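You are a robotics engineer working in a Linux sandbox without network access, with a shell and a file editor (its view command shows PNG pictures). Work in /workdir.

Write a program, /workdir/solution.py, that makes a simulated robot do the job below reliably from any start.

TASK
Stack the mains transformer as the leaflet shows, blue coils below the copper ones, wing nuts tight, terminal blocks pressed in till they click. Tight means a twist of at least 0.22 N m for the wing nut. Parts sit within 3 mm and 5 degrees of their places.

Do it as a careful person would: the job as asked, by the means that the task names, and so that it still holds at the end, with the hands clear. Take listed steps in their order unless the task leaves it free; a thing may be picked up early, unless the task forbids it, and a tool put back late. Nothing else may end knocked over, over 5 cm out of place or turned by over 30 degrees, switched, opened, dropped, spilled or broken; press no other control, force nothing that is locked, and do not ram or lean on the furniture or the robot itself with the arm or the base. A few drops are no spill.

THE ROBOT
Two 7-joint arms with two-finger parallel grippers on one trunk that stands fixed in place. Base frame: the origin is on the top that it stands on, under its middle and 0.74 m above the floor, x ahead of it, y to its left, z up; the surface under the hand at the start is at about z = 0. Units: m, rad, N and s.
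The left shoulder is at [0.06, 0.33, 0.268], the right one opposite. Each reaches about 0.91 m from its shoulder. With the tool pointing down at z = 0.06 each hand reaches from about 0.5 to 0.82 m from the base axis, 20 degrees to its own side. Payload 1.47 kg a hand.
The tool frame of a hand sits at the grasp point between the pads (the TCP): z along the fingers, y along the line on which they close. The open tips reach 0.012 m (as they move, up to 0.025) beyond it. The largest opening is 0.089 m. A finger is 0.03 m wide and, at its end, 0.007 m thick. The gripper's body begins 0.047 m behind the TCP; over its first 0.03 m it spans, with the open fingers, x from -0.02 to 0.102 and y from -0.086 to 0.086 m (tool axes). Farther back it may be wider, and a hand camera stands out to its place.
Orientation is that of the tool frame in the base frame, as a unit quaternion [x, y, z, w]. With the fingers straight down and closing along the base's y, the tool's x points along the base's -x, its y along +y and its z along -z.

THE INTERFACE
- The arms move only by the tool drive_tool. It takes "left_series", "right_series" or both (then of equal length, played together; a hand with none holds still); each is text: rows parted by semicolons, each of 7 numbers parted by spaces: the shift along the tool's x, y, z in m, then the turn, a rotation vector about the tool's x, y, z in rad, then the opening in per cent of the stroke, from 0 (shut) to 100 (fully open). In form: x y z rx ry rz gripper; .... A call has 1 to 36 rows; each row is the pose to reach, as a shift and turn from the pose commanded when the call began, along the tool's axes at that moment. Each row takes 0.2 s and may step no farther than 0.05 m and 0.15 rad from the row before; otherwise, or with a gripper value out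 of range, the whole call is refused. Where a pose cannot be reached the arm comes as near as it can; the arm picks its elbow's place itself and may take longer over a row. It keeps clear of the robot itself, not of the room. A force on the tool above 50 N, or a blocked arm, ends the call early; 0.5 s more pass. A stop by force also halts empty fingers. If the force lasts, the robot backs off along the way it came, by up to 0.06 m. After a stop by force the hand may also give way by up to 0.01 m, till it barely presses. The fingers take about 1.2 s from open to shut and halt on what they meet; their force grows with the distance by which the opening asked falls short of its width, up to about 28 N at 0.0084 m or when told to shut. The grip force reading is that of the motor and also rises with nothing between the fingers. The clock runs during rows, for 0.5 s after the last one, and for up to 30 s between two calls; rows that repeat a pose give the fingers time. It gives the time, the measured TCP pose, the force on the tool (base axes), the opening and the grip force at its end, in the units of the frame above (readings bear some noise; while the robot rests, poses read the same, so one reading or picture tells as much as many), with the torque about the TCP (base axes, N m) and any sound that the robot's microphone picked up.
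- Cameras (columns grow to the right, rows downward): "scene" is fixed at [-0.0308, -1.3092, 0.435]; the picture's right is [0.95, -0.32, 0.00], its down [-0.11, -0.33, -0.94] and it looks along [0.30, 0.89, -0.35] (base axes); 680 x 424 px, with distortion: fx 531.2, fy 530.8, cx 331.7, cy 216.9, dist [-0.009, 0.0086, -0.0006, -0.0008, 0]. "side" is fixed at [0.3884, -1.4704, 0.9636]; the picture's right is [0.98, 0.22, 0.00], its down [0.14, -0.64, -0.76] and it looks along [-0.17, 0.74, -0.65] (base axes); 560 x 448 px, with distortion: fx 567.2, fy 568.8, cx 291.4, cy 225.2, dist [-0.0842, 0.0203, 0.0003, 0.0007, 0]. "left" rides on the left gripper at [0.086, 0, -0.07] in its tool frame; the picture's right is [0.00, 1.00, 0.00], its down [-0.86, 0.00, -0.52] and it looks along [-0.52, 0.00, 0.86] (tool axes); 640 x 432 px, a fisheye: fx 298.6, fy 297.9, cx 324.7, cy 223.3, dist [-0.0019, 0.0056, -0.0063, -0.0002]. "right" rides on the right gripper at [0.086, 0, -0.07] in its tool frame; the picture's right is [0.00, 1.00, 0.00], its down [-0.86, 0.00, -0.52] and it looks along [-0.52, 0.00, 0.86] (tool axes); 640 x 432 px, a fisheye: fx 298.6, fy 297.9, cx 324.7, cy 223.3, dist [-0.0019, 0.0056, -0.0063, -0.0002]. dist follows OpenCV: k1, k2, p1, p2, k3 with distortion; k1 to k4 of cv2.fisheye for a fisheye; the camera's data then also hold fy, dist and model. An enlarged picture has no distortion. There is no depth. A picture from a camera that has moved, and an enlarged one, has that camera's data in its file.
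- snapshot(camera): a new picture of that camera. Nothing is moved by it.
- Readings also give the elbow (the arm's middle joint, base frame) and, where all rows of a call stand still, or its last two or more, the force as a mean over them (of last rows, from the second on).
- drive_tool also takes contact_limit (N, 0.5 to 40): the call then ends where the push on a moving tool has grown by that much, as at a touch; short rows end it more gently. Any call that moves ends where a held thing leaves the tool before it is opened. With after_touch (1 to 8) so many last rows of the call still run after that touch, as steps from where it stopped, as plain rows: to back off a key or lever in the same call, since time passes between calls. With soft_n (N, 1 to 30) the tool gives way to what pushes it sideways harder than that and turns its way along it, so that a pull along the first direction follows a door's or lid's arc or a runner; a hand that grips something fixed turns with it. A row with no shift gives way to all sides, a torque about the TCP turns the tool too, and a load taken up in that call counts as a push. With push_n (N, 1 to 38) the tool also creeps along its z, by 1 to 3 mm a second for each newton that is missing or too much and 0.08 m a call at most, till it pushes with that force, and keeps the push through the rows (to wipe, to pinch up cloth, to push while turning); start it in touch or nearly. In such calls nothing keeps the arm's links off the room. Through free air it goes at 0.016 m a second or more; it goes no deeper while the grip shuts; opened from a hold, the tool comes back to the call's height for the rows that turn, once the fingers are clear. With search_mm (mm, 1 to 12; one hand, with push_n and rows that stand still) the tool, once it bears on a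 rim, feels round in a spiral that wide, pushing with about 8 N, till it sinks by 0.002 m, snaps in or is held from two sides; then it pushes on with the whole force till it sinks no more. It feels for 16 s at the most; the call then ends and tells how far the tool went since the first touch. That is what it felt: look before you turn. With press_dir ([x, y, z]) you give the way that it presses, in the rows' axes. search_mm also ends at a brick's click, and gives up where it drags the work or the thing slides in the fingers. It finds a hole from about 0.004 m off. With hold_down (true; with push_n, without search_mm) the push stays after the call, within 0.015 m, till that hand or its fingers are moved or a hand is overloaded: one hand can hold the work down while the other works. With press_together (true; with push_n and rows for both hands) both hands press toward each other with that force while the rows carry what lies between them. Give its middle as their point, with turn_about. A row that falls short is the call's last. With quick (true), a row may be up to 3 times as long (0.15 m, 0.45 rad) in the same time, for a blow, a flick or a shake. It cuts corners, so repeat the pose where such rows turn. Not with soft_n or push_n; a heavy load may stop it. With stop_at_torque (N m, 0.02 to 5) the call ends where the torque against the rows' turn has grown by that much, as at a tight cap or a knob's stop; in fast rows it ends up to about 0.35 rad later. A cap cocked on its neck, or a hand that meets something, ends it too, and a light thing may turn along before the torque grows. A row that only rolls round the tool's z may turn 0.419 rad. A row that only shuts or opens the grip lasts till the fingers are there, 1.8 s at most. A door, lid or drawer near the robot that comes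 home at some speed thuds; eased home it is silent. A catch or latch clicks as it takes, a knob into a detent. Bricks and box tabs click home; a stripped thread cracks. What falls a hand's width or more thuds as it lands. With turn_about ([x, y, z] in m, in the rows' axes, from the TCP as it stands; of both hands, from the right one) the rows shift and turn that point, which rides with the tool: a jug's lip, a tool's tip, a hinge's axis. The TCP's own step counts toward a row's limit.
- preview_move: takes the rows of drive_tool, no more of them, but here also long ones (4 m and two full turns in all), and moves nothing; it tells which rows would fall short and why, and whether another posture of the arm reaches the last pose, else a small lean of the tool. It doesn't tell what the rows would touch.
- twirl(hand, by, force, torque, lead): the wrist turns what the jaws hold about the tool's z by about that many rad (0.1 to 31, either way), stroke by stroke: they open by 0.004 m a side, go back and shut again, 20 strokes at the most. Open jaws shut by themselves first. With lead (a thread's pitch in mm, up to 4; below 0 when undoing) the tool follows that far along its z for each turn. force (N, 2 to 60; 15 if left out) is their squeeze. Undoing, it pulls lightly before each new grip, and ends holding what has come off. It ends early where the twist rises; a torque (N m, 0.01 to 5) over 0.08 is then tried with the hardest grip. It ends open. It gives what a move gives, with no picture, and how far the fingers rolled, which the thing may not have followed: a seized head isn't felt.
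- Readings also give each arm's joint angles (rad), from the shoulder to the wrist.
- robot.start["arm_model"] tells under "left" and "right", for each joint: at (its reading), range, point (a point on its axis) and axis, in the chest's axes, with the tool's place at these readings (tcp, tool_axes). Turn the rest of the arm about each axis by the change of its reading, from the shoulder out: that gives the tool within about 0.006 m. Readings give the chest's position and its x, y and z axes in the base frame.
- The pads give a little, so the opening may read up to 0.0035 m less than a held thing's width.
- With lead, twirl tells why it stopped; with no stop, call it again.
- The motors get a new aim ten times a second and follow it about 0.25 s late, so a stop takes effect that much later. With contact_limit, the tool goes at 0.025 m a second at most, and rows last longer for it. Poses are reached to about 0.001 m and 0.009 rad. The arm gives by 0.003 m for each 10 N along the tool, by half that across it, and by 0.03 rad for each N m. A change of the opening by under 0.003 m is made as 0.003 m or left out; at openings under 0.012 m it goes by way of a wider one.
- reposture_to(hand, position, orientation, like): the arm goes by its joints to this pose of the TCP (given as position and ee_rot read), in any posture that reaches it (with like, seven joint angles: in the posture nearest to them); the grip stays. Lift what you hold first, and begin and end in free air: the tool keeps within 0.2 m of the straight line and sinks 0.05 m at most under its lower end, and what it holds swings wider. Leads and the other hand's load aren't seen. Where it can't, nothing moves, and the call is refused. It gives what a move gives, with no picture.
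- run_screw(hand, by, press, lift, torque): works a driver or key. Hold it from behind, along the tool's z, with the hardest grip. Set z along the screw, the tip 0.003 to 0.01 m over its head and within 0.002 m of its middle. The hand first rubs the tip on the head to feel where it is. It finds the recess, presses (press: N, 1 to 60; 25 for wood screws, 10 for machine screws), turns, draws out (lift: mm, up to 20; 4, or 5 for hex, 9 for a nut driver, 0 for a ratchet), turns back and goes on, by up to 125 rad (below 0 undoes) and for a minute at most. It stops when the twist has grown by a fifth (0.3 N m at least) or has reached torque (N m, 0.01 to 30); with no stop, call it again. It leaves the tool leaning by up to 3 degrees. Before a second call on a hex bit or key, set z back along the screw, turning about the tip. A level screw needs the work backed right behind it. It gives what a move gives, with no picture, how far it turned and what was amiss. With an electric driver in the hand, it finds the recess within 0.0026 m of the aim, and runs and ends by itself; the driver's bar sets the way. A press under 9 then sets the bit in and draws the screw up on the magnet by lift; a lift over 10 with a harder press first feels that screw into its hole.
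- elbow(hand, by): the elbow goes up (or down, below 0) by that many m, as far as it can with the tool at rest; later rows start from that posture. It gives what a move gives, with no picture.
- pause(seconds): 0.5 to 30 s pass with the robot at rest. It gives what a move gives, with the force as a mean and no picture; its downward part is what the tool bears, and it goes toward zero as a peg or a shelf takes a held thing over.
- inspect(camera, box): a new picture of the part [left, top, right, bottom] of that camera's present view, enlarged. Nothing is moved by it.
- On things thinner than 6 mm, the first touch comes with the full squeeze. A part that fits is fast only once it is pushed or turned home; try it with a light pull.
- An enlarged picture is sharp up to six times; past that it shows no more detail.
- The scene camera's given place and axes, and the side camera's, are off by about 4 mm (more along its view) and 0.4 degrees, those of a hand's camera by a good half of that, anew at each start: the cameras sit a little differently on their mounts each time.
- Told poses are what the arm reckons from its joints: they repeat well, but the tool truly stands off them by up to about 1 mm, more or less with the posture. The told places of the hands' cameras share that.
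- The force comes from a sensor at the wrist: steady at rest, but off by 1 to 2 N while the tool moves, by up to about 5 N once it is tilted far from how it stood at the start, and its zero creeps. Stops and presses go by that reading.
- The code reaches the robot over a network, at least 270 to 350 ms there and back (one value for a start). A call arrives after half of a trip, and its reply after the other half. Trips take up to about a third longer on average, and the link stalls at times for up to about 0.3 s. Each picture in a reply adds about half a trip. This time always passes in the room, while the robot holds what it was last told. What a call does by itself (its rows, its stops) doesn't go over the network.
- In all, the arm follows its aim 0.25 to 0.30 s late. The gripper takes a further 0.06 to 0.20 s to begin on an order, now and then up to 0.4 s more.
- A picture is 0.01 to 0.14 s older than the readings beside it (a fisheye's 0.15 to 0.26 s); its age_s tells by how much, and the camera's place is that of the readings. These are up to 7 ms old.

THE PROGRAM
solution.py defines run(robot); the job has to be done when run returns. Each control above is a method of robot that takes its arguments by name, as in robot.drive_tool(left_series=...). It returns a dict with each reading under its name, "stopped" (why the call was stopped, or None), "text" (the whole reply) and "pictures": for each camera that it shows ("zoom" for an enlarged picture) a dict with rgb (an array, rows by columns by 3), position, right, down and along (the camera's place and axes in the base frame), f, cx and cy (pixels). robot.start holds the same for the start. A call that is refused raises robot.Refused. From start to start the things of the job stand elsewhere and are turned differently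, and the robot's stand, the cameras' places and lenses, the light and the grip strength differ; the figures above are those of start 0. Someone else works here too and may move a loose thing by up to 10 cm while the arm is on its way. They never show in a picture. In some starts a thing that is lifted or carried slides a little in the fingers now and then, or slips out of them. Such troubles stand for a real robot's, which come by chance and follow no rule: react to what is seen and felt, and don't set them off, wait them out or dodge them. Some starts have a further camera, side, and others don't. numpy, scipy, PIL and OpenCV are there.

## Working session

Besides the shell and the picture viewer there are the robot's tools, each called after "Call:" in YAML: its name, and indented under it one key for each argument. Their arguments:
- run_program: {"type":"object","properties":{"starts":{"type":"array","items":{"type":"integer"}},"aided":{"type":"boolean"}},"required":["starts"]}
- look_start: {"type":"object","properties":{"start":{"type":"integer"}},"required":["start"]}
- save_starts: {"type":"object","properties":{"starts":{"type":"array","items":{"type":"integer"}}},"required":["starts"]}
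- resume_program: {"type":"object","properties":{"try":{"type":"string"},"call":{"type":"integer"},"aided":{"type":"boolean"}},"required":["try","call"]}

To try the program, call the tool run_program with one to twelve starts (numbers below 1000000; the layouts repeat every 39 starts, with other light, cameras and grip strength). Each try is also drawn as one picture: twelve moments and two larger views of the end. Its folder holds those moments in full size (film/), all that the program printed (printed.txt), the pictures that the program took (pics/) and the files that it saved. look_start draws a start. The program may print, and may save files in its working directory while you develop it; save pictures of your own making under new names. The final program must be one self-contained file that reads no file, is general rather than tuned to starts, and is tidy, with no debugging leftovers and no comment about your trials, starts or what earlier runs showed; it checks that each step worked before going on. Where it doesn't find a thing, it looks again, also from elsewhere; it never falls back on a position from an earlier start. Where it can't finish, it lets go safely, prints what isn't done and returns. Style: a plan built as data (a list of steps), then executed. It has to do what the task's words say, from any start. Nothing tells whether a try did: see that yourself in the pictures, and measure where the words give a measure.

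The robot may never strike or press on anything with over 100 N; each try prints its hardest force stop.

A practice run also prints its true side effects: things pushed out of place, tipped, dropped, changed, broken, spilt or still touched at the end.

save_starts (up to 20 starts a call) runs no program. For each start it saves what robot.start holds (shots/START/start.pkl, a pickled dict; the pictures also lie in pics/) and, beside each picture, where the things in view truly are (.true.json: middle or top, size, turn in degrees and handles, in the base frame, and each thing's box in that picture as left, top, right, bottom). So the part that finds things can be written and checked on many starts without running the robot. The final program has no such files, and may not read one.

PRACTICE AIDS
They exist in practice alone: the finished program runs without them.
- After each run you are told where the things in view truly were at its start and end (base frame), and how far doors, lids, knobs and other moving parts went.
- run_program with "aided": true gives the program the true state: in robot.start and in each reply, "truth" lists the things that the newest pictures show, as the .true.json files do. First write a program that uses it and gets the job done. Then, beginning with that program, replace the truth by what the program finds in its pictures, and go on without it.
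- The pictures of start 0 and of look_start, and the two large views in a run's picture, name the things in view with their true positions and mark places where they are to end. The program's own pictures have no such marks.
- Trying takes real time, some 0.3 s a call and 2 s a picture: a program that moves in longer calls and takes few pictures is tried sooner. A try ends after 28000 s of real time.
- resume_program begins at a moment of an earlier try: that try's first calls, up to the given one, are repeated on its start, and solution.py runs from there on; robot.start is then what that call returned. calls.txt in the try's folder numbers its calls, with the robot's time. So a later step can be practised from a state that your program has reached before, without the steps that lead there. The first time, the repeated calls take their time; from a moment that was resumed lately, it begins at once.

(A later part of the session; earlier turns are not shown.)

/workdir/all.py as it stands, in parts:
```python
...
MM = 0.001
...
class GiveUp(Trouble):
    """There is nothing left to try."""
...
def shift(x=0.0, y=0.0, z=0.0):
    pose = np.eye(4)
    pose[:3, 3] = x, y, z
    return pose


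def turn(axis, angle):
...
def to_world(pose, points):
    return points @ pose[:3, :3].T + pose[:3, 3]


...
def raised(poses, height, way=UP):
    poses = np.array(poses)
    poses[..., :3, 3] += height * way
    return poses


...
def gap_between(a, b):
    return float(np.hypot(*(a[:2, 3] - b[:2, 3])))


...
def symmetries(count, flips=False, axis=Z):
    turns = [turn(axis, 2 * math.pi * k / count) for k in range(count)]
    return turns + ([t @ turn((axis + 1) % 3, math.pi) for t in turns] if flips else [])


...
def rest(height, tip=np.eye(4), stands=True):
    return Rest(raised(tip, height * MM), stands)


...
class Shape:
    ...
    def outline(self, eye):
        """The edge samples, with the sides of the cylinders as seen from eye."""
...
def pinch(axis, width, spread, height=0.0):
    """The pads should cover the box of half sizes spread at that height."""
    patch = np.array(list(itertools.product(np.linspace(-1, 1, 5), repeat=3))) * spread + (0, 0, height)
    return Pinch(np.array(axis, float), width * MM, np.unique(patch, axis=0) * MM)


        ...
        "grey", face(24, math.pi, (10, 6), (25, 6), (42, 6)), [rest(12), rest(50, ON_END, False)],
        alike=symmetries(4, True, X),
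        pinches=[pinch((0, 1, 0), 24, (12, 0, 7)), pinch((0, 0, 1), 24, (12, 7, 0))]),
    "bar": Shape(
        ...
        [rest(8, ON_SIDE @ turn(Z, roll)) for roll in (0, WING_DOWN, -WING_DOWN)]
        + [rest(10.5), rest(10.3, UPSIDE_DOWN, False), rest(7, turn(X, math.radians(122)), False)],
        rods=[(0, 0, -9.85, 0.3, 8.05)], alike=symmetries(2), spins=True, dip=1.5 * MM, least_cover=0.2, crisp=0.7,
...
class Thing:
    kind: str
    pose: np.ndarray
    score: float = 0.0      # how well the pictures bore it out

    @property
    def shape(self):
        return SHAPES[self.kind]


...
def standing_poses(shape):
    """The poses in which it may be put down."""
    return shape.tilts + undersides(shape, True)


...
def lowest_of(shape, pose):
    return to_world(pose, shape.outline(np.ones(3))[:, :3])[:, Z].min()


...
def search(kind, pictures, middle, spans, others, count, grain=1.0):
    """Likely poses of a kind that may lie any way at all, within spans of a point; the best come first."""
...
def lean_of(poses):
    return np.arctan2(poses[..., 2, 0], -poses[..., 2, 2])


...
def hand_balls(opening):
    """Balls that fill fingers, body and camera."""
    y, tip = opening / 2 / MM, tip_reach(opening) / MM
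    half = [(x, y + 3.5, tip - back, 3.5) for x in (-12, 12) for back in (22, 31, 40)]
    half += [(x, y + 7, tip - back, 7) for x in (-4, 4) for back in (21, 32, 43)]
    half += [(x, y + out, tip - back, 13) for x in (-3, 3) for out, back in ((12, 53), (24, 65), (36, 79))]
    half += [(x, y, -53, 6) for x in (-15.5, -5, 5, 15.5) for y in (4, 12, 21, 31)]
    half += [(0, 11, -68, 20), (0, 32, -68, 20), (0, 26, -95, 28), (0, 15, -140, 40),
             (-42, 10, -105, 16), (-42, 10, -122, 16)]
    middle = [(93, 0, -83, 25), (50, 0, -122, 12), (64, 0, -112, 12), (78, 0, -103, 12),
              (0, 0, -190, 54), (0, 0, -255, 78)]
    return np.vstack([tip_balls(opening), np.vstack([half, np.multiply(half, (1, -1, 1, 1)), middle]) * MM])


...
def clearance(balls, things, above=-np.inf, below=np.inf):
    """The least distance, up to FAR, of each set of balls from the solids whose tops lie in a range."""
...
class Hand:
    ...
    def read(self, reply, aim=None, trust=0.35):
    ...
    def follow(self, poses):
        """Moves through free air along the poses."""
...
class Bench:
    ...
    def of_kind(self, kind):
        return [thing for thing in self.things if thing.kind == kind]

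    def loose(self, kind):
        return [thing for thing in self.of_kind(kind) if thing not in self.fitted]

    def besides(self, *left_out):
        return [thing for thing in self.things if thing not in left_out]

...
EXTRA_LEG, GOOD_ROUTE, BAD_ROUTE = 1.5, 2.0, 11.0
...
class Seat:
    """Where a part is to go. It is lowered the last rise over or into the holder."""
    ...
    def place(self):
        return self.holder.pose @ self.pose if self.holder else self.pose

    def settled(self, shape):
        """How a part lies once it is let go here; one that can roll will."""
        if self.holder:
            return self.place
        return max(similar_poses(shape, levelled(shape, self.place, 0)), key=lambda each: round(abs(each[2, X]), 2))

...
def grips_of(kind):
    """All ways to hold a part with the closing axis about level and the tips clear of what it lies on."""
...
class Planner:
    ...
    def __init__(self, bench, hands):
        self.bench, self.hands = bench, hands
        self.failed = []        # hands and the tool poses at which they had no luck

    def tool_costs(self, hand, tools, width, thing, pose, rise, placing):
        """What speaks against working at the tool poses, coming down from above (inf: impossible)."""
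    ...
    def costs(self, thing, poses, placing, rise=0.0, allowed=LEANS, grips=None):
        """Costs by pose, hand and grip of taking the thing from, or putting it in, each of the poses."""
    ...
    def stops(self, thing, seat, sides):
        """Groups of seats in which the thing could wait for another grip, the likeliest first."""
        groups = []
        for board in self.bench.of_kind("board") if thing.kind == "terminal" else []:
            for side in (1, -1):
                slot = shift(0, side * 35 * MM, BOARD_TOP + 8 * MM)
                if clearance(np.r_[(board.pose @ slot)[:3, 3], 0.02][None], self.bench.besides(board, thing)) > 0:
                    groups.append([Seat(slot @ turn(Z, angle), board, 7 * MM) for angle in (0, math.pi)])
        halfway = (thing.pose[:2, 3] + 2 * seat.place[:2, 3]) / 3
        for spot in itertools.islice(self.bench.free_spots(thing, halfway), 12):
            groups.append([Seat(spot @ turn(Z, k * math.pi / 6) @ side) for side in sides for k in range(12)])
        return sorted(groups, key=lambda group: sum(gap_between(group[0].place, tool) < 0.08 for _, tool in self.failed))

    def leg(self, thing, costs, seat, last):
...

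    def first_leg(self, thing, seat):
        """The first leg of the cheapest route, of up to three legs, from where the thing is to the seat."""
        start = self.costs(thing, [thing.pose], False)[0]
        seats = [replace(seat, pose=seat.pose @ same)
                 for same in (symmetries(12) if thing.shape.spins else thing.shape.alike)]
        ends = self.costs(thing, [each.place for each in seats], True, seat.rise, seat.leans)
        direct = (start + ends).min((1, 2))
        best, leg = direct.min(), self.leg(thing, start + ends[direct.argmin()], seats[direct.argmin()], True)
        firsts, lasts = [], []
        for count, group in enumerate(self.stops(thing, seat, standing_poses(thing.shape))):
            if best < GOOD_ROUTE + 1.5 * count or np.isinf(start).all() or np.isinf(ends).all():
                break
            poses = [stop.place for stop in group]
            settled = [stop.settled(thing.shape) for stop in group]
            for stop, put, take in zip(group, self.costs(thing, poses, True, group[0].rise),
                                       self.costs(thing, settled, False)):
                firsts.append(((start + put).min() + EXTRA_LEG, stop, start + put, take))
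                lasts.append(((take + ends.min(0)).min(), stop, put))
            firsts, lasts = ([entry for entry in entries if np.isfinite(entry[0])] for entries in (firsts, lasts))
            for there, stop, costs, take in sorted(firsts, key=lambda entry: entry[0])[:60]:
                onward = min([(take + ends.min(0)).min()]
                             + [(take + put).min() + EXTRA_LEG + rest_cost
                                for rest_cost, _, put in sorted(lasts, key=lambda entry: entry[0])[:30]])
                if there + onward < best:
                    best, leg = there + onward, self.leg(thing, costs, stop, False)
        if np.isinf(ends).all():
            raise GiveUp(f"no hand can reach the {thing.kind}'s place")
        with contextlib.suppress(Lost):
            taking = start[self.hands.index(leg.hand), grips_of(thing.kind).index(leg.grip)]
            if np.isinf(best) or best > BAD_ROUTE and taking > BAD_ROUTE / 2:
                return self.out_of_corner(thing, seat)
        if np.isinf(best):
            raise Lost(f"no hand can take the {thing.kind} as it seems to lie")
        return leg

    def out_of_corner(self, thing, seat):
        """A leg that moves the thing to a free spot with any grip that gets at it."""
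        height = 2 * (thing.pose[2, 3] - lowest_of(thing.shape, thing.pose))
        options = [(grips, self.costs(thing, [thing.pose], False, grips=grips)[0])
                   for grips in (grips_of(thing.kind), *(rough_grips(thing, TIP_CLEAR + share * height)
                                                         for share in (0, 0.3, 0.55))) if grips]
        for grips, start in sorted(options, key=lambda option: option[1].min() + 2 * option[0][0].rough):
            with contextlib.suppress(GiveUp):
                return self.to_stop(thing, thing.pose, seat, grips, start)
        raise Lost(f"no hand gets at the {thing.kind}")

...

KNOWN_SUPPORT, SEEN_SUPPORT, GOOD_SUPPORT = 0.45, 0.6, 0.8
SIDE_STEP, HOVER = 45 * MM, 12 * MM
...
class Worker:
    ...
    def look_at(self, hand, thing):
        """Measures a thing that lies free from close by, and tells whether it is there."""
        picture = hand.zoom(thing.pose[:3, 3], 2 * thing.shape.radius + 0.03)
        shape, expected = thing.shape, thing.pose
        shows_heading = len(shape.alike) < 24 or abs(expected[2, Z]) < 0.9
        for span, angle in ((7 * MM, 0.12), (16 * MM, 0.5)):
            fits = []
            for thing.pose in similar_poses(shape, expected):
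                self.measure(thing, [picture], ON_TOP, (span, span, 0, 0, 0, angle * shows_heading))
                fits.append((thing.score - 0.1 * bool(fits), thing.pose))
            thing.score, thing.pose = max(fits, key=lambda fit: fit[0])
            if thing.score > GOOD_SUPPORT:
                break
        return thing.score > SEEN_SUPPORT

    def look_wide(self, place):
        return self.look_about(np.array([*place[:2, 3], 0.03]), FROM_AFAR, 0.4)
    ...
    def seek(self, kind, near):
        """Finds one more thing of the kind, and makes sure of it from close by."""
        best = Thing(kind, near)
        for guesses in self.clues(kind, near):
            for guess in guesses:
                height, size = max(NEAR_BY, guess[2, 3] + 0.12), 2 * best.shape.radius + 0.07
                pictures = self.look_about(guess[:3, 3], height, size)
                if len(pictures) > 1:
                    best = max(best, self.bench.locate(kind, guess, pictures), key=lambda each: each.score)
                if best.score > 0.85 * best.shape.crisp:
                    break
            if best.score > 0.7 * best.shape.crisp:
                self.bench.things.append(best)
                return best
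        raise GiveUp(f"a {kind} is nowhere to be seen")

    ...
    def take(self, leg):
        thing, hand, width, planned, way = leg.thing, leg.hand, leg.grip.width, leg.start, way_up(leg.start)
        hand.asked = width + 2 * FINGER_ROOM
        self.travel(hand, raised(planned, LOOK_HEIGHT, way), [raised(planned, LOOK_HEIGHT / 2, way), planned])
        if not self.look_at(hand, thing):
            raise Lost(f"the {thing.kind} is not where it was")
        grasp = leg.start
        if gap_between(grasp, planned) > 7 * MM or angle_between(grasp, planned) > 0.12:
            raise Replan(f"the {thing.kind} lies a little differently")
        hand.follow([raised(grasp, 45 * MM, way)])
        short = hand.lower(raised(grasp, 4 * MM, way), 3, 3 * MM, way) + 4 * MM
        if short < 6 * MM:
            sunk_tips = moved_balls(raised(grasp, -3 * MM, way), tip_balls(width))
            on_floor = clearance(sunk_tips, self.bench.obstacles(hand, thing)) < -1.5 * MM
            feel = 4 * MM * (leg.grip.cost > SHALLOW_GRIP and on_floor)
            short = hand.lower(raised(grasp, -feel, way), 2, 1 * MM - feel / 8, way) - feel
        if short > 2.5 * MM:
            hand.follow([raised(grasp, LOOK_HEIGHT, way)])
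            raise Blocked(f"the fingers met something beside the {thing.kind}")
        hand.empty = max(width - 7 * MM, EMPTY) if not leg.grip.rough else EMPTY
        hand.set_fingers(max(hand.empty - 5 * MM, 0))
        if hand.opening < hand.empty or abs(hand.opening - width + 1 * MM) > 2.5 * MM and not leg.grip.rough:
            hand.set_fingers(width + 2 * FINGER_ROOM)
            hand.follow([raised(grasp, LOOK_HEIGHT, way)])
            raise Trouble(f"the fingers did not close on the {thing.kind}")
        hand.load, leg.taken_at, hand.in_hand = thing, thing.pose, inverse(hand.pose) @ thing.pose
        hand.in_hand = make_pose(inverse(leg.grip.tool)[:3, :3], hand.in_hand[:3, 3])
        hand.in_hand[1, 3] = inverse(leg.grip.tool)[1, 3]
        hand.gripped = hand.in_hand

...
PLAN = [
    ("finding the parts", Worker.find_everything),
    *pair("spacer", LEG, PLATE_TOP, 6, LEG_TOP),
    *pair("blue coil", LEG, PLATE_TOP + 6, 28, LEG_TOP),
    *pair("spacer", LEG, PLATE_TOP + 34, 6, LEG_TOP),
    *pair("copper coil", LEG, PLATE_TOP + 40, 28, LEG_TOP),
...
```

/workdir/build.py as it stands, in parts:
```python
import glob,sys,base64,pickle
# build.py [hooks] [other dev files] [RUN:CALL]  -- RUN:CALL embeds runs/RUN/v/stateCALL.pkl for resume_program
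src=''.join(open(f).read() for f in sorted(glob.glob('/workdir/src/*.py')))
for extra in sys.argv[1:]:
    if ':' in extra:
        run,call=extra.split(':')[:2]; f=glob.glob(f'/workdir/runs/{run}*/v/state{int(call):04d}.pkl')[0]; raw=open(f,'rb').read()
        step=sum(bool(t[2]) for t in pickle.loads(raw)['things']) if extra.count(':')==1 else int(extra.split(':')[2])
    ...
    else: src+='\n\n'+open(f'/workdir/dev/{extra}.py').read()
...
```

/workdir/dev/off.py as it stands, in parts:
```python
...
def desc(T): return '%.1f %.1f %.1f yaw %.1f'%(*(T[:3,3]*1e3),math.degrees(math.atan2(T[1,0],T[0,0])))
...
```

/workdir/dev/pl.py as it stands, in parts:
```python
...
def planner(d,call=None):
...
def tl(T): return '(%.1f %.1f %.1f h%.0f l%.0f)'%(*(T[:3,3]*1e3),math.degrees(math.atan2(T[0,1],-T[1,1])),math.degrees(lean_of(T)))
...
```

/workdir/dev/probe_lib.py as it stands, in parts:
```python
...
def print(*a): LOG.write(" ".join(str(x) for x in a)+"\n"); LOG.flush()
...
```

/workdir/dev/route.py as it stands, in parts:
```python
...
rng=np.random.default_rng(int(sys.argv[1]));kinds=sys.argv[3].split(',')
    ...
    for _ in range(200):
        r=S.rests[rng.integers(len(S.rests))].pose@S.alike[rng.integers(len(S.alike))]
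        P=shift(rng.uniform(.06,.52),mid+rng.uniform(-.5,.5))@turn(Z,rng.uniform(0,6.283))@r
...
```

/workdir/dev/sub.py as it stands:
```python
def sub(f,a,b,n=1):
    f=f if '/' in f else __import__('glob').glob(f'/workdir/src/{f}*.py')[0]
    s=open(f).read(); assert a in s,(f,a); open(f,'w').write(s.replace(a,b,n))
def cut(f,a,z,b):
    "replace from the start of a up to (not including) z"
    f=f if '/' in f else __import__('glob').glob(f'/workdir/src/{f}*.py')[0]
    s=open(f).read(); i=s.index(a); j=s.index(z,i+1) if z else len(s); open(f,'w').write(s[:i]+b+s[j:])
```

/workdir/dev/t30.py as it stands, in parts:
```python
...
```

```bash
cd /workdir && python3 - <<'E'
exec(open('/workdir/dev/sub.py').read())
sub('b',"""    score: float = 0.0      # how well the pictures bore it out
""","""    score: float = 0.0      # how well the pictures bore it out
    sure: bool = False      # whether it has just been seen from close by and from several sides
""")
sub('b',"""        alike=symmetries(4, True, X),
        pinches=[pinch((0, 1, 0), 24""","""        alike=symmetries(4, True, X), crisp=0.75,
        pinches=[pinch((0, 1, 0), 24""")
sub('g',"KNOWN_SUPPORT, SEEN_SUPPORT, GOOD_SUPPORT = 0.45, 0.6, 0.8","FAINT_SUPPORT, KNOWN_SUPPORT, SEEN_SUPPORT, GOOD_SUPPORT = 0.33, 0.45, 0.6, 0.8")
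sub('g',"""                break
        return thing.score > SEEN_SUPPORT
""","""                break
        return thing.score > (FAINT_SUPPORT if thing.sure else SEEN_SUPPORT)
""")
sub('g',"""                self.bench.things.append(best)
                return best""","""                best.sure = True
                self.bench.things.append(best)
                return best""")
sub('g',"""        hand.follow([raised(grasp, 45 * MM, way)])
""","""        thing.sure = False
        hand.follow([raised(grasp, 45 * MM, way)])
""")
sub('d',"for x in (-15.5, -5, 5, 15.5) for y in (4, 12, 21, 31)]","for x in (-15.5, -5, 5, 15.5, 24) for y in (4, 12, 21, 31)]")
E
cat /tmp/route1.txt /tmp/route2.txt | cut -c1-200 | grep -v '^ok [12] '; wc -l /tmp/route?.txt
```

```text
ok 3 041_start8:146 blue coil (456.6 36.6 25.0 yaw 141.2 up[0. 1. 0.]) | l* l0>0 c1.8, l l-30>60 c0.8, l l-0>0 c0.0 11s
ok 3 042_start45:151 blue coil (159.5 -691.1 25.0 yaw 13.9 up[ 0. -1. -0.]) | r l-15>-15 c0.1, r l-30>60 c0.8, l l0>-0 c0.0 9s
ok 3 041_start18:868 terminal (443.2 -528.0 9.0 yaw 162.2 up[0. 1. 0.]) | r l-0>-0 c0.3, r l60>-30 c1.5, r l0>-0 c0.0 4s
no hand can take the bar as it seems to lie 0 042_start41:349 bar (79.3 -227.8 4.0 yaw -26.2 up[ 0.  0. -1.]) |  1s
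ok 3 042_start41:816 terminal (239.2 -157.9 9.0 yaw -171.6 up[ 0. -1.  0.]) | l l-0>-0 c0.3, r l60>-30 c1.5, r l-0>0 c0.0 4s
ok 3 042_start46:1003 terminal (414.5 -509.7 9.0 yaw 66.5 up[ 0.  0. -1.]) | r l-30>60 c2.1, r l60>-30 c1.5, r l0>-0 c0.0 6s
ok 3 042_start45:762 terminal (430.1 32.3 9.0 yaw -163.2 up[ 0.  0. -1.]) | r l60>-30 c1.8, r l60>-30 c1.5, r l0>-0 c0.0 5s
   0 /tmp/route1.txt
  30 /tmp/route2.txt
  30 total
```

```bash
cd /workdir && ps aux | grep route.py | head -3; cat /tmp/route1.txt; sed -n 1,200p dev/hooks.py | grep -n -i -B2 -A8 'state' | head -60
```

```text
agent    12530  0.0  0.0   4324  2644 ?        S    18:20   0:00 grep route.py
85-_W={}
86-_wrap(Worker,'__init__',None,lambda r,c,w,*a:_W.update(w=w))
87:def _save_state(*a,**k):
88-    w=_W['w'];b=w.bench
89:    _pickle.dump(dict(things=[(t.kind,t.pose,(b.fitted[t].pose,b.fitted[t].holder.kind) if t in b.fitted else False,{k:v for k,v in vars(t).items() if k not in('kind','pose')}) for t in b.things],area=b.area,room=b.room.pose,mount={n:(h.mount_error,h.calibrated) for n,h in w.hands.items()},parked=[h.name for h in w.parked],start={k:v for k,v in w.robot.start.items() if k in('arm_model','chest axes','chest position')},hands={n:(h.aim,h.asked) for n,h in w.hands.items()}),open('v/state%04d.pkl'%_ST['calls'],'wb'))
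90:_wrap(Planner,'first_leg',_save_state)
91-def _restore(w,blob):
92-    import base64
93-    st=_pickle.loads(base64.b64decode(blob));b=w.bench;b.things=[]
94-    for k,p,f,x in st['things']:
95-        t=Thing(k,p);vars(t).update(x);b.things.append(t)
96-        if f:b.fitted[t]=f
97-    for t,f in b.fitted.items(): b.fitted[t]=Seat(shift(z=t.level),b.things[1]) if f is True else Seat(f[0],b.of_kind(f[1])[0])
98-    b.area=st['area'];b.room.pose=st['room']
--
117-    except Exception:
118-        log(_tb.format_exc());print(_tb.format_exc()[-300:])
119:    _save_state();log('END')
```

```bash
cd /workdir && sleep 420; cat /tmp/route1.txt | cut -c1-250;  cat /tmp/route2.txt | tail -n +31 | cut -c1-220 | grep -v '^ok [123] '; wc -l /tmp/route?.txt
```

```text
LOOP 7 042_start39:996 nut (126.3 57.0 10.3 yaw -67.7 up[ 0. -0. -1.]) | l l0>0 c0.4, r l-0>-0 c0.0, r l-0>-0 c0.0, r l-0>-0 c0.0, r l-0>-0 c0.0, r l-0>-0 c0.0, r l-0>-0 c0.0 101s
ok 3 042_start53:445 nut (248.2 -136.8 8.0 yaw -170.1 up[-0.31 -0.95  0.  ]) | l* l-30>-30 c3.1, r l0>62 c2.8, l l-0>0 c0.0 12s
ok 2 042_start53:572 nut (211.7 102.1 7.0 yaw -70.9 up[ 0.   -0.85 -0.53]) | r l62>-31 c1.1, r l-0>-0 c0.0 5s
ok 3 041_start15:485 nut (417.3 38.3 8.0 yaw 150.2 up[ 0.31 -0.95  0.  ]) | l l-0>-0 c2.8, r l0>62 c2.8, r l-0>-0 c0.0 16s
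LOOP 7 041_start8:472 nut (271.3 -339.2 10.3 yaw 50.9 up[ 0. -0. -1.]) | l* l15>15 c1.7, l l-0>-0 c0.0, l l-0>-0 c0.0, l l-0>-0 c0.0, l l-0>-0 c0.0, l l-0>-0 c0.0, l l-0>-0 c0.0 126s
ok 3 042_start49:603 nut (179.6 204.7 8.0 yaw 3.4 up[-0.31 -0.95  0.  ]) | r* l-30>-30 c1.7, r l0>62 c2.8, r l-0>-0 c0.0 11s
ok 5 042_start46:694 nut (128.0 245.9 7.0 yaw 66.0 up[ 0.   -0.85 -0.53]) | l* l45>45 c2.2, l l2>-30 c0.6, r* l-0>-0 c2.0, l l0>62 c2.8, l l-0>-0 c0.0 25s
ok 3 042_start50:755 nut (148.0 -456.2 8.0 yaw 127.9 up[-0.31 -0.95  0.  ]) | r* l-30>-30 c1.7, r l0>62 c2.8, l l-0>-0 c0.0 10s
ok 3 042_start50:706 nut (277.1 -263.7 17.0 yaw -177.4 up[ 0.   -0.85 -0.53]) | l l-2>30 c0.6, r l0>62 c2.8, l l-0>-0 c0.0 13s
LOOP 7 042_start51:593 nut (430.3 180.7 10.3 yaw -125.8 up[ 0. -0. -1.]) | l l0>0 c0.0, l l-0>-0 c0.0, l l-0>-0 c0.0, l l-0>-0 c0.0, l l-0>-0 c0.0, l l-0>-0 c0.0, l l-0>-0 c0.0 130s
ok 3 041_start1:586 nut (254.4 -83.7 8.0 yaw -171.2 up[ 0.31 -0.95  0.  ]) | r l-0>-0 c2.8, r l0>62 c2.8, r l-0>0 c0.0 14s
ok 2 042_start39:996 nut (440.3 -6.1 8.0 yaw 57.7 up[ 0.31 -0.95  0.  ]) | r l0>62 c2.8, r l-0>0 c0.0 4s
no hand can take the washer as it seems to lie 0 041_start1:450 washer (339.9 -530.2 1.5 yaw -160.6 up[0. 0. 1.]) |  1s
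  12 /tmp/route1.txt
  69 /tmp/route2.txt
  81 total
```

```bash
cd /workdir; pkill -f route.py; grep -c . /tmp/route1.txt /tmp/route2.txt; tail -n +13 /tmp/route1.txt | cut -c1-230; grep -n "sure\|crisp=0.75\|15.5, 24)" src/*.py | cut -c1-140
```

```text
/tmp/route1.txt:38
/tmp/route2.txt:69
LOOP 7 041_start42:466 nut (157.4 -101.5 10.3 yaw -157.4 up[ 0. -0. -1.]) | r l-0>-0 c0.4, r l0>0 c0.0, r l0>0 c0.0, r l0>0 c0.0, r l0>0 c0.0, r l0>0 c0.0, r l0>0 c0.0 108s
ok 3 042_start49:603 nut (232.6 -318.5 18.0 yaw -111.1 up[-0.31  0.95  0.  ]) | r* l-30>-30 c1.7, r l0>62 c2.8, r l-0>-0 c0.0 9s
ok 2 042_start49:456 nut (351.3 -254.8 10.5 yaw -98.9 up[0. 0. 1.]) | r* l-30>-30 c1.5, l l-0>-0 c0.0 4s
ok 2 042_start41:475 nut (310.1 -327.7 18.0 yaw -1.4 up[0.31 0.95 0.  ]) | l l0>62 c2.8, r l-0>-0 c0.0 6s
ok 3 041_start13:591 nut (119.2 -206.0 8.0 yaw -28.5 up[-0.31 -0.95  0.  ]) | r* l-30>-30 c1.8, l l0>62 c2.8, r l-0>-0 c0.0 10s
ok 1 042_start39:996 nut (266.3 -523.9 20.5 yaw 39.5 up[0. 0. 1.]) | r l-0>0 c0.0 0s
ok 4 041_start1:477 nut (204.5 -360.2 8.0 yaw -152.4 up[-0.31  0.95  0.  ]) | r* l-30>-30 c8.2, r l-0>-0 c2.8, l l0>62 c2.8, r l-0>-0 c0.0 20s
ok 3 041_start18:702 nut (377.2 -127.1 8.0 yaw -152.3 up[ 0.31 -0.95  0.  ]) | r* l-15>-15 c7.8, r l0>62 c2.8, r l-0>-0 c0.0 16s
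ok 1 041_start13:702 nut (121.0 -76.1 10.5 yaw -77.4 up[0. 0. 1.]) | l l-0>-0 c0.0 0s
ok 3 042_start56:571 nut (301.8 -372.5 7.0 yaw 167.4 up[ 0.   -0.85 -0.53]) | r l-17>15 c1.0, r l0>62 c2.8, r l-0>-0 c0.0 14s
ok 3 041_start5:560 nut (117.3 42.4 8.0 yaw -112.4 up[-0.31 -0.95  0.  ]) | r* l-15>-15 c2.3, l l0>62 c2.8, r l-0>0 c0.0 9s
ok 1 042_start51:700 nut (492.8 -581.7 10.5 yaw -4.3 up[0. 0. 1.]) | r l-0>-0 c0.0 0s
ok 4 041_start5:560 nut (67.7 -197.6 8.0 yaw 169.8 up[ 0.31 -0.95  0.  ]) | r* l45>45 c1.8, r l-0>-0 c2.8, r l0>62 c2.8, r l-0>0 c0.0 19s
ok 3 042_start41:584 nut (263.7 -314.7 18.0 yaw 145.8 up[-0.31 -0.95  0.  ]) | r* l-15>-15 c2.3, r l0>62 c2.8, r l-0>0 c0.0 10s
ok 1 042_start49:563 nut (519.6 -373.1 8.0 yaw 125.6 up[ 0. -1.  0.]) | r l-15>75 c0.0 2s
ok 3 041_start19:799 nut (349.9 -278.2 8.0 yaw 93.9 up[-0.31 -0.95  0.  ]) | l* l0>0 c1.9, l l0>62 c2.8, l l-0>0 c0.0 8s
ok 1 041_start5:436 nut (456.2 41.2 10.5 yaw 36.7 up[0. 0. 1.]) | l l-0>0 c0.0 0s
ok 2 041_start42:466 nut (175.6 -857.5 8.0 yaw 166.6 up[ 0.31 -0.95  0.  ]) | r l0>62 c2.8, r l-0>0 c0.0 3s
ok 1 041_start49:842 nut (303.4 -22.8 10.5 yaw -167.8 up[0. 0. 1.]) | r l-0>0 c0.0 0s
ok 2 042_start55:516 nut (322.5 -294.8 8.0 yaw 162.7 up[ 0.31 -0.95  0.  ]) | l l0>62 c2.8, r l-0>-0 c0.0 6s
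LOOP 7 042_start50:462 nut (126.2 179.6 10.3 yaw -80.5 up[ 0. -0. -1.]) | l l45>45 c0.8, l l0>0 c0.0, l l0>0 c0.0, l l0>0 c0.0, l l0>0 c0.0, l l0>0 c0.0, l l0>0 c0.0 110s
ok 1 041_start8:472 nut (140.4 -209.7 8.0 yaw -166.7 up[0. 1. 0.]) | r l-30>60 c0.0 3s
ok 2 041_start49:816 nut (498.9 162.2 7.0 yaw 61.8 up[ 0.   -0.85 -0.53]) | r l62>-31 c1.1, r l-0>-0 c0.0 4s
ok 3 042_start46:735 nut (70.4 -455.6 8.0 yaw -50.3 up[ 0.31 -0.95  0.  ]) | r* l-30>-30 c1.7, l l0>62 c2.8, l l-0>-0 c0.0 11s
ok 4 041_start18:466 nut (179.8 -363.1 7.0 yaw -76.2 up[ 0.   -0.85 -0.53]) | r* l-30>-30 c2.0, r l2>-30 c0.6, r l0>62 c2.8, r l-0>-0 c0.0 17s
LOOP 7 041_start15:617 nut (339.0 -540.7 10.3 yaw -25.4 up[ 0. -0. -1.]) | r l-0>-0 c0.0, r l0>0 c0.0, r l0>0 c0.0, r l0>0 c0.0, r l0>0 c0.0, r l0>0 c0.0, r l0>0 c0.0 113s
src/a_geometry.py:5:measured in the fingers above its seat, lowered under force control and checked in its place.
src/b_shapes.py:215:        alike=symmetries(4, True, X), crisp=0.75,
src/b_shapes.py:228:        rods=[(0, 0, -46.5, 46.5, 7.4)], alike=symmetries(24, True), crisp=0.75,
src/b_shapes.py:260:        dip=2.5 * MM, crisp=0.75),
src/b_shapes.py:269:    sure: bool = False      # whether it has just been seen from close by and from several sides
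src/d_arm.py:102:    half += [(x, y, -53, 6) for x in (-15.5, -5, 5, 15.5, 24) for y in (4, 12, 21, 31)]
src/g_worker.py:147:    def measure(self, thing, pictures, play, spans, least=SEEN_SUPPORT):
src/g_worker.py:160:        """Measures a thing that lies free from close by, and tells whether it is there."""
src/g_worker.py:167:                self.measure(thing, [picture], ON_TOP, (span, span, 0, 0, 0, angle * shows_heading))
src/g_worker.py:172:        return thing.score > (FAINT_SUPPORT if thing.sure else SEEN_SUPPORT)
src/g_worker.py:186:                        self.measure_holder(core, pictures)
src/g_worker.py:192:        """Finds one more thing of the kind, and makes sure of it from close by."""
src/g_worker.py:203:                best.sure = True
src/g_worker.py:212:    def measure_load(self, hand):
src/g_worker.py:222:    def measure_holder(self, holder, pictures, widest=15 * MM):
src/g_worker.py:227:        if not any(self.measure(holder, pictures, STANDING, (span, span, 0, 0, 0, 6 * span), least)
src/g_worker.py:245:        thing.sure = False
src/g_worker.py:287:        """Measures what the part goes onto from both sides, in the posture in which it will be put there."""
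src/g_worker.py:296:            self.measure_holder(leg.seat.holder, leg.views)
src/g_worker.py:299:        """Brings the load just above its seat, and measures both once more."""
src/g_worker.py:305:            if not self.measure_load(hand) and holder:
src/g_worker.py:312:                self.measure_holder(holder, [*leg.views, picture])
src/g_worker.py:380:        self.measure_nut(hand, nut, seat)
src/g_worker.py:403:                self.measure_nut(hand, nut, seat)
src/g_worker.py:426:    def measure_nut(self, hand, nut, seat):
src/g_worker.py:429:        if not any(self.measure(nut, [picture], ON_STUD, spans) for spans in (
src/g_worker.py:443:            if not self.measure_load(hand) or np.linalg.norm((thing.pose - seat.place)[:3, 3]) > 3.5 * MM:
src/g_worker.py:486:                seen = self.measure(thing, views, STANDING, (7 * MM, 7 * MM, 0, 0, 0, 0.15))
src/g_worker.py:528:                        self.measure_holder(leg.seat.holder, self.look_wide(leg.seat.holder.pose), 0.11)
```

```bash
cd /workdir && cat > dev/t51.py <<'E'
exec(open('/workdir/dev/t30.py').read().split("if __name__")[0])
p,st=planner('041_start1',450)
t=p.bench.loose('washer')[0];t.pose=shift(.3399,-.5302,.0015)
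pts=to_world(t.pose,t.shape.outline(np.ones(3))[:,:3])
for o in p.bench.besides(t):
    c=clearance(np.c_[pts,np.zeros(len(pts))][None],[o])[0]
    if c<.03: print(o.kind,desc(o.pose),'%.1f'%(c*1e3))
E
python3 dev/t51.py
```

```text
board 309.1 -427.0 0.0 yaw -92.3 0.3
nut 371.7 -555.3 8.0 yaw 34.7 17.1
```

```bash
cd /workdir && python3 - <<'E'
exec(open('/workdir/dev/sub.py').read())
sub('b',"rest(7, turn(X, math.radians(122)), False)]","rest(7, turn(X, math.radians(122)))]")
sub('dev/route.py',"r=S.rests[rng.integers(len(S.rests))].pose","r=S.rests[rng.integers(len(S.rests)) if len(sys.argv)<5 else int(sys.argv[4])].pose")
E
export OMP_NUM_THREADS=1 OPENBLAS_NUM_THREADS=1
(timeout 400 python3 dev/route.py 3 10 nut 4 > /tmp/route1.txt 2>&1 &) ; timeout 400 python3 dev/route.py 4 25 nut > /tmp/route2.txt 2>&1; cat /tmp/route1.txt /tmp/route2.txt | sed -E 's/ 04[12]_start[0-9]+:[0-9]+//' | cut -c1-170
```

```text
ok 3 nut (428.6 44.4 10.3 yaw 33.9 up[ 0.  0. -1.]) | l l0>58 c0.4, l l62>-31 c1.1, r l-0>-0 c0.0 19s
ok 3 nut (280.4 -773.0 28.3 yaw -95.6 up[ 0.  0. -1.]) | r l60>2 c0.1, r l62>-31 c1.1, r l-0>0 c0.0 13s
ok 3 nut (399.4 283.0 10.3 yaw 102.3 up[ 0.  0. -1.]) | l l0>58 c0.4, l l62>-31 c1.1, l l-0>0 c0.0 22s
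ok 3 nut (194.7 -632.9 10.3 yaw 170.4 up[ 0. -0. -1.]) | r l0>58 c0.4, r l62>-31 c1.1, r l-0>-0 c0.0 11s
ok 3 nut (204.4 103.4 10.3 yaw -149.3 up[ 0.  0. -1.]) | l l-0>58 c0.4, l l62>-31 c1.1, r l-0>-0 c0.0 22s
ok 4 nut (74.0 -225.8 10.3 yaw 134.7 up[ 0.  0. -1.]) | r* l-30>-30 c1.9, r l0>58 c0.4, r l62>-31 c1.1, r l-0>0 c0.0 19s
ok 3 nut (363.8 393.7 10.3 yaw 74.6 up[ 0.  0. -1.]) | l l0>58 c0.4, l l62>-31 c1.1, r l-0>-0 c0.0 19s
ok 3 nut (401.2 -69.6 10.3 yaw 78.7 up[ 0.  0. -1.]) | l l0>58 c0.4, l l62>-31 c1.1, r l-0>-0 c0.0 21s
ok 3 nut (374.1 128.9 10.3 yaw -25.7 up[ 0. -0. -1.]) | r l0>58 c0.4, r l62>-31 c1.1, r l-0>0 c0.0 18s
ok 3 nut (509.1 -707.4 7.0 yaw 38.6 up[ 0.   -0.85 -0.53]) | r l2>2 c0.5, r l62>-31 c1.1, r l-0>-0 c0.0 14s
ok 3 nut (461.0 -147.2 10.3 yaw 144.8 up[ 0. -0. -1.]) | r l-0>58 c0.4, r l62>-31 c1.1, r l-0>0 c0.0 18s
ok 2 nut (422.9 356.7 8.0 yaw -46.9 up[ 0.31 -0.95  0.  ]) | l l0>62 c2.8, r l-0>-0 c0.0 7s
ok 3 nut (141.7 207.3 7.0 yaw 73.7 up[ 0.   -0.85 -0.53]) | l l-28>-28 c1.1, l l62>-31 c1.1, l l-0>0 c0.0 22s
ok 3 nut (121.4 44.6 7.0 yaw 177.7 up[ 0.    0.85 -0.53]) | r l-2>-2 c0.7, l l62>-31 c1.1, l l-0>-0 c0.0 15s
ok 1 nut (221.0 -350.0 10.5 yaw -172.1 up[0. 0. 1.]) | r l-30>-30 c0.0 10s
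ok 1 nut (327.7 -253.7 20.5 yaw 154.7 up[0. 0. 1.]) | l l-0>0 c0.0 0s
ok 2 nut (279.0 -236.3 26.0 yaw -110.7 up[-0.31  0.95  0.  ]) | l l0>62 c1.5, r l-0>-0 c0.0 6s
ok 3 nut (271.6 -211.9 10.3 yaw -118.5 up[ 0. -0. -1.]) | r l60>2 c0.8, r l62>-31 c1.1, l l-0>-0 c0.0 22s
ok 3 nut (480.9 -103.7 7.0 yaw -64.7 up[ 0.    0.85 -0.53]) | r* l-30>-30 c2.2, r l62>-31 c1.1, r l-0>0 c0.0 15s
ok 3 nut (220.1 299.2 8.0 yaw -25.4 up[-0.31 -0.95  0.  ]) | r* l-15>-15 c2.7, r l0>62 c2.8, r l-0>0 c0.0 13s
ok 3 nut (475.5 -296.2 8.0 yaw 110.6 up[-0.31  0.95  0.  ]) | r* l15>15 c2.3, r l0>62 c2.8, l l-0>0 c0.0 11s
LOOP 7 nut (240.4 354.9 10.3 yaw 150.3 up[ 0. -0. -1.]) | l l-30>-30 c0.7, l l-15>-15 c0.4, l l-15>-15 c0.4, l l-15>-15 c0.4, l l-15>-15 c0.4, l l-15>-15 c0.4, l l-15>-15
ok 2 nut (422.4 47.0 8.0 yaw -94.5 up[-0.31 -0.95  0.  ]) | l l0>62 c2.8, l l-0>-0 c0.0 10s
ok 3 nut (356.6 -211.9 8.0 yaw -0.3 up[ 0. -1.  0.]) | l l-0>-0 c0.0, l l0>62 c2.8, l l-0>-0 c0.0 16s
ok 1 nut (321.4 -165.8 10.5 yaw -157.2 up[0. 0. 1.]) | r l-0>-0 c0.0 0s
ok 1 nut (281.3 -528.5 8.0 yaw 60.3 up[ 0. -1.  0.]) | r l-15>75 c0.0 5s
ok 2 nut (334.8 243.7 8.0 yaw 32.0 up[ 0.31 -0.95  0.  ]) | r l0>62 c2.8, r l-0>0 c0.0 7s
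ok 4 nut (379.2 -201.3 8.0 yaw 91.9 up[ 0. -1.  0.]) | l* l15>15 c2.7, l l-0>-0 c2.8, r l0>62 c2.8, r l-0>0 c0.0 29s
ok 1 nut (400.1 -490.2 20.5 yaw 102.5 up[0. 0. 1.]) | r l-0>0 c0.0 0s
```

```bash
cd /workdir && grep LOOP /tmp/route2.txt | cut -c1-100; cat > dev/t52.py <<'E'
exec(open('/workdir/dev/t30.py').read().split("if __name__")[0])
import re
m=re.search(r'LOOP 7 (\S+):(\d+)',open('/tmp/route2.txt').read());p,st=planner(m[1],int(m[2]))
t=p.bench.loose('nut')[0];S=t.shape
t.pose=shift(.2404,.3549)@turn(Z,math.radians(150.3))@S.rests[4].pose
n=len([x for x in p.bench.fitted if x.kind=='nut']);f=[s for name,s in PLAN if name=='nut'][n]
seat=Seat(shift(f.x*MM,0,f.z*MM),p.bench.of_kind(f.holder)[0],f.rise*MM,f.leans)
print(desc(seat.place))
for k in range(3):
    l=p.first_leg(t,seat);print(l.hand.name,tl(l.start),tl(l.end),l.taken_at is not None,np.round(l.seat.place[2,:3],2))
    t.pose=l.seat.settled(S)
    c=p.costs(t,[t.pose],False)[0]
    print([(h,round(math.degrees(lean_of(t.pose@grips_of('nut')[g].tool))),round(c[h,g],1)) for h,g in zip(*np.where(np.isfinite(c)))][:60])
E
python3 dev/t52.py | cut -c1-700
```

```text
LOOP 7 042_start56:552 nut (240.4 354.9 10.3 yaw 150.3 up[ 0. -0. -1.]) | l l-30>-30 c0.7, l l-15>-1
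315.4 60.3 155.3 yaw 88.7
left (240.5 355.0 29.5 h60 l-30) (260.1 358.5 29.2 h0 l-30) True [ 0.  0. -1.]
[(np.int64(1), -30, np.float64(7.3)), (np.int64(1), -30, np.float64(1.3)), (np.int64(1), -15, np.float64(8.2)), (np.int64(1), -15, np.float64(7.6)), (np.int64(1), -15, np.float64(1.2))]
left (254.8 358.4 28.2 h0 l-15) (254.8 358.4 27.9 h0 l-15) True [ 0.  0. -1.]
[(np.int64(1), -30, np.float64(7.3)), (np.int64(1), -30, np.float64(1.3)), (np.int64(1), -15, np.float64(8.2)), (np.int64(1), -15, np.float64(7.6)), (np.int64(1), -15, np.float64(1.2))]
left (254.8 358.4 28.2 h0 l-15) (254.8 358.4 27.9 h0 l-15) True [ 0.  0. -1.]
[(np.int64(1), -30, np.float64(7.3)), (np.int64(1), -30, np.float64(1.3)), (np.int64(1), -15, np.float64(8.2)), (np.int64(1), -15, np.float64(7.6)), (np.int64(1), -15, np.float64(1.2))]
```

```bash
cd /workdir && python3 - <<'E'
exec(open('/workdir/dev/sub.py').read())
sub('f',"""        height = 2 * (thing.pose[2, 3] - lowest_of(thing.shape, thing.pose))
""","""        self.corners.append(thing.pose)
        height = 2 * (thing.pose[2, 3] - lowest_of(thing.shape, thing.pose))
""")
sub('f',"""had no luck
""","""had no luck
        self.corners = []       # places from which parts had to be moved first
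""")
sub('f',"""        return sorted(groups, key=lambda group: sum(gap_between(group[0].place, tool) < 0.08 for _, tool in self.failed))
""","""        shunned = self.corners + [tool for _, tool in self.failed]
        return sorted(groups, key=lambda group: sum(gap_between(group[0].place, pose) < 0.08 for pose in shunned))
""")
E
sed -i 's/range(3)/range(5)/; /^    c=p.costs/d; /^    print(\[(h/d; s/^    t.pose=l.seat.settled(S)/    t.pose=l.seat.settled(S)\n    if l.last: break/' dev/t52.py; python3 dev/t52.py | cut -c1-200; python3 build.py hooks
```

```text
315.4 60.3 155.3 yaw 88.7
left (240.5 355.0 29.5 h60 l-30) (140.1 118.4 29.2 h-30 l-30) True [ 0.  0. -1.]
right (129.6 124.4 24.6 h150 l-0) (150.4 4.5 24.2 h30 l-0) True [ 0.  0. -1.]
right (150.4 4.5 24.6 h30 l-0) (405.9 108.9 24.2 h60 l-0) True [ 0.  0. -1.]
right (400.0 98.5 24.6 h60 l-0) (400.0 -1.5 24.2 h30 l-0) True [ 0.  0. -1.]
left (400.0 -1.5 24.6 h30 l-0) (380.0 358.5 24.2 h0 l-0) True [ 0.  0. -1.]
2523 lines
```

```bash
cd /workdir && cat > dev/t53.py <<'E'
exec(open('/workdir/dev/t30.py').read().split("if __name__")[0])
p,st=planner('042_start56',552)
print([(desc(t.pose),t in p.bench.fitted) for t in p.bench.of_kind('nut')])
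t=p.bench.loose('nut')[0];S=t.shape
t.pose=shift(.4,-.0015)@turn(Z,math.radians(120))@S.rests[4].pose
f=[s for name,s in PLAN if name=='nut'][0]
seat=Seat(shift(f.x*MM,0,f.z*MM),p.bench.of_kind(f.holder)[0],f.rise*MM,f.leans)
G=grips_of('nut')
seats=[replace(seat, pose=seat.pose @ same) for same in symmetries(12)]
ends=p.costs(t,[e.place for e in seats],True,seat.rise,seat.leans).min(0)
print('ends',sorted({(int(h),round(math.degrees(lean_of(seat.place@G[g].tool))),round(float(ends[h,g]))) for h,g in zip(*np.where(np.isfinite(ends)))}))
c=p.costs(t,[t.pose],False)[0]
print('start',sorted({(int(h),round(math.degrees(lean_of(t.pose@G[g].tool))),round(float(c[h,g]))) for h,g in zip(*np.where(np.isfinite(c)))}))
E
python3 dev/t53.py | cut -c1-900
```

```text
[('395.1 -104.3 8.0 yaw -109.1', False), ('419.5 -424.6 8.0 yaw -67.8', False)]
ends [(0, -30, 1), (0, -15, 0), (0, 0, 0), (0, 15, 0), (0, 30, 1), (0, 45, 2), (0, 60, 2), (0, 60, 3), (0, 75, 3), (1, -30, 1), (1, -15, 0), (1, 0, 0), (1, 15, 0), (1, 30, 1), (1, 45, 2), (1, 60, 2), (1, 60, 3), (1, 75, 3)]
start [(0, 0, 1), (1, 0, 1)]
```

```bash
cd /workdir && python3 - <<'E'
exec(open('/workdir/dev/sub.py').read())
cut('f','''    def first_leg(self, thing, seat):''','''        with contextlib.suppress(Lost):
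            taking''','''    def first_leg(self, thing, seat):
        """The first leg of the cheapest route, of up to four legs, from where the thing is to the seat."""
        start = self.costs(thing, [thing.pose], False)[0]
        seats = [replace(seat, pose=seat.pose @ same)
                 for same in (symmetries(12) if thing.shape.spins else thing.shape.alike)]
        ends = self.costs(thing, [each.place for each in seats], True, seat.rise, seat.leans)
        if np.isinf(ends).all():
            raise GiveUp(f"no hand can reach the {thing.kind}'s place")
        direct = (start + ends).min((1, 2))
        best, leg = direct.min(), self.leg(thing, start + ends[direct.argmin()], seats[direct.argmin()], True)
        stops, puts, takes = [], ends[:0], ends[:0]
        for count, group in enumerate(self.stops(thing, seat, standing_poses(thing.shape))):
            if best < GOOD_ROUTE + 1.5 * count or np.isinf(start).all():
                break
            stops += group
            puts = np.vstack([puts, self.costs(thing, [stop.place for stop in group], True, group[0].rise)])
            takes = np.vstack([takes, self.costs(thing, [stop.settled(thing.shape) for stop in group], False)])
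            onward = ends.min(0)        # by hand and grip, from holding the thing to its seat
            for _ in range(3):
                by_stop = puts + EXTRA_LEG + (takes + onward).min((1, 2), keepdims=True)
                onward = np.minimum(onward, by_stop.min(0))
            routes = (start + by_stop).min((1, 2))
            if routes.min() < best:
                index = routes.argmin()
                best, leg = routes[index], self.leg(thing, start + by_stop[index], stops[index], False)
''')
E
python3 dev/t52.py | cut -c1-200
export OMP_NUM_THREADS=1 OPENBLAS_NUM_THREADS=1
(timeout 420 python3 dev/route.py 5 60 terminal,terminal,terminal,sleeve,blue_coil,yoke > /tmp/route1.txt 2>&1 &) ; timeout 420 python3 dev/route.py 4 35 nut > /tmp/route2.txt 2>&1; cat /tmp/route1.txt /tmp/route2.txt | awk '{print $1,$2,$4}' | sort | uniq -c;  cat /tmp/route1.txt /tmp/route2.txt | grep -v '^ok [123] ' | cut -c1-220
```

```text
315.4 60.3 155.3 yaw 88.7
left (240.5 355.0 29.5 h60 l-30) (140.1 118.4 29.2 h-30 l-30) True [ 0.  0. -1.]
right (129.6 124.4 24.6 h150 l-0) (145.0 121.3 24.7 h-150 l58) False [ 0.   -0.85 -0.53]
right (139.2 118.0 25.5 h-150 l-2) (140.8 119.0 25.5 h30 l-2) False [ 0.   -0.85 -0.53]
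right (154.7 126.9 25.8 h-150 l62) (157.0 8.3 28.8 h30 l-31) False [ 0.   -0.48  0.87]
right (140.0 -1.5 34.8 h30 l-0) (315.4 60.4 179.6 h59 l-0) False [-0.  0.  1.]
      2 no hand take
      6 ok 1 nut
      4 ok 1 sleeve
      2 ok 1 terminal
      9 ok 1 yoke
      5 ok 2 blue
      6 ok 2 nut
      7 ok 2 terminal
      2 ok 2 yoke
     14 ok 3 nut
      2 ok 3 sleeve
     14 ok 3 terminal
      1 ok 3 yoke
      1 ok 4 nut
      4 ok 4 terminal
      2 ok 5 nut
no hand can take the terminal as it seems to lie 0 042_start53:773 terminal (89.5 -7.2 14.0 yaw -46.8 up[1. 0. 0.]) |  3s
ok 4 042_start48:1019 terminal (293.3 -281.9 9.0 yaw 85.0 up[0. 1. 0.]) | r* l-30>-30 c2.1, l l-0>-0 c0.3, r l60>-30 c1.5, r l-0>-0 c0.0 8s
ok 4 042_start39:1165 terminal (243.5 -297.6 9.0 yaw -94.5 up[0. 1. 0.]) | r* l-30>-30 c3.1, r l-0>-0 c0.3, r l60>-30 c1.5, r l-0>0 c0.0 10s
no hand can take the terminal as it seems to lie 0 042_start41:772 terminal (69.3 32.9 9.0 yaw 176.6 up[0. 1. 0.]) |  3s
ok 4 042_start49:757 terminal (231.8 -273.8 9.0 yaw 21.6 up[ 0.  0. -1.]) | r l-30>60 c2.1, r l-0>-0 c0.3, r l60>-30 c1.5, r l-0>-0 c0.0 11s
ok 4 041_start15:889 terminal (496.9 -503.7 14.0 yaw -171.3 up[1. 0. 0.]) | r l-0>-0 c0.3, r l-0>-0 c0.3, r l-30>60 c1.1, l l0>0 c0.0 22s
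ok 5 042_start56:552 nut (240.4 354.9 10.3 yaw 150.3 up[ 0. -0. -1.]) | l l-30>-30 c0.7, r l-0>58 c0.4, r l-2>-2 c0.5, r l62>-31 c1.1, r l-0>-0 c0.0 59s
ok 4 042_start41:584 nut (379.2 -201.3 8.0 yaw 91.9 up[ 0. -1.  0.]) | l* l15>15 c2.7, l l-0>-0 c2.8, r l0>62 c2.8, r l-0>0 c0.0 28s
ok 5 042_start48:855 nut (191.6 -286.5 10.3 yaw -36.6 up[ 0.  0. -1.]) | r* l30>30 c1.9, l l-0>58 c0.4, l l-2>-2 c0.5, l l62>-31 c1.1, r l-0>-0 c0.0 33s
```

```bash
cd /workdir && awk 'length>120{print FILENAME":"FNR": "length" "$0}' src/*.py; python3 -m pyflakes --version 2>/dev/null; python3 build.py; python3 - <<'E'
import ast,re
s=open('/workdir/solution.py').read();t=ast.parse(s)
names=set()
for n in ast.walk(t):
    if isinstance(n,(ast.FunctionDef,ast.ClassDef)): names.add(n.name)
for n in t.body:
    if isinstance(n,ast.Assign):
        for x in ast.walk(n.targets[0]):
            if isinstance(x,ast.Name): names.add(x.id)
print([n for n in names if len(re.findall(r'\b'+n+r'\b',s))<2])
E
```

```text
src/c_vision.py:125: 121                 free[near] = ~hidden_by(thing.shape.solids, to_local(pose, eye), to_local(pose, points[near]), -0.8 * MM)
src/c_vision.py:158: 124             strokes = [self.project(to_world(thing.pose, edges[:, :3] + ahead * edges[:, 3:])) for ahead in (-width, width)]
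src/c_vision.py:237: 122     """For each mark in plain view, whether it is as green as the middle of its face and should not be, or the reverse."""
src/c_vision.py:285: 121     shape, hand, rows, sides = thing.shape, pictures[0].hand, [np.eye(6)[2:] * [[9], [0.1], [0.1], [0.1]]], [np.zeros(4)]
src/f_planner.py:122: 124             tool = inverse(thing.pose) @ frame @ shift(tip[0], (across.min() + across.max()) / 2, tip[1] - tip_reach(width))
src/g_worker.py:303: 122             self.travel(hand, raised(tool, seat.rise + HOVER * (1 if holder else 3)), [raised(tool, seat.rise / 2), tool])
2400 lines
['__post_init__', '__call__', 'run']
```

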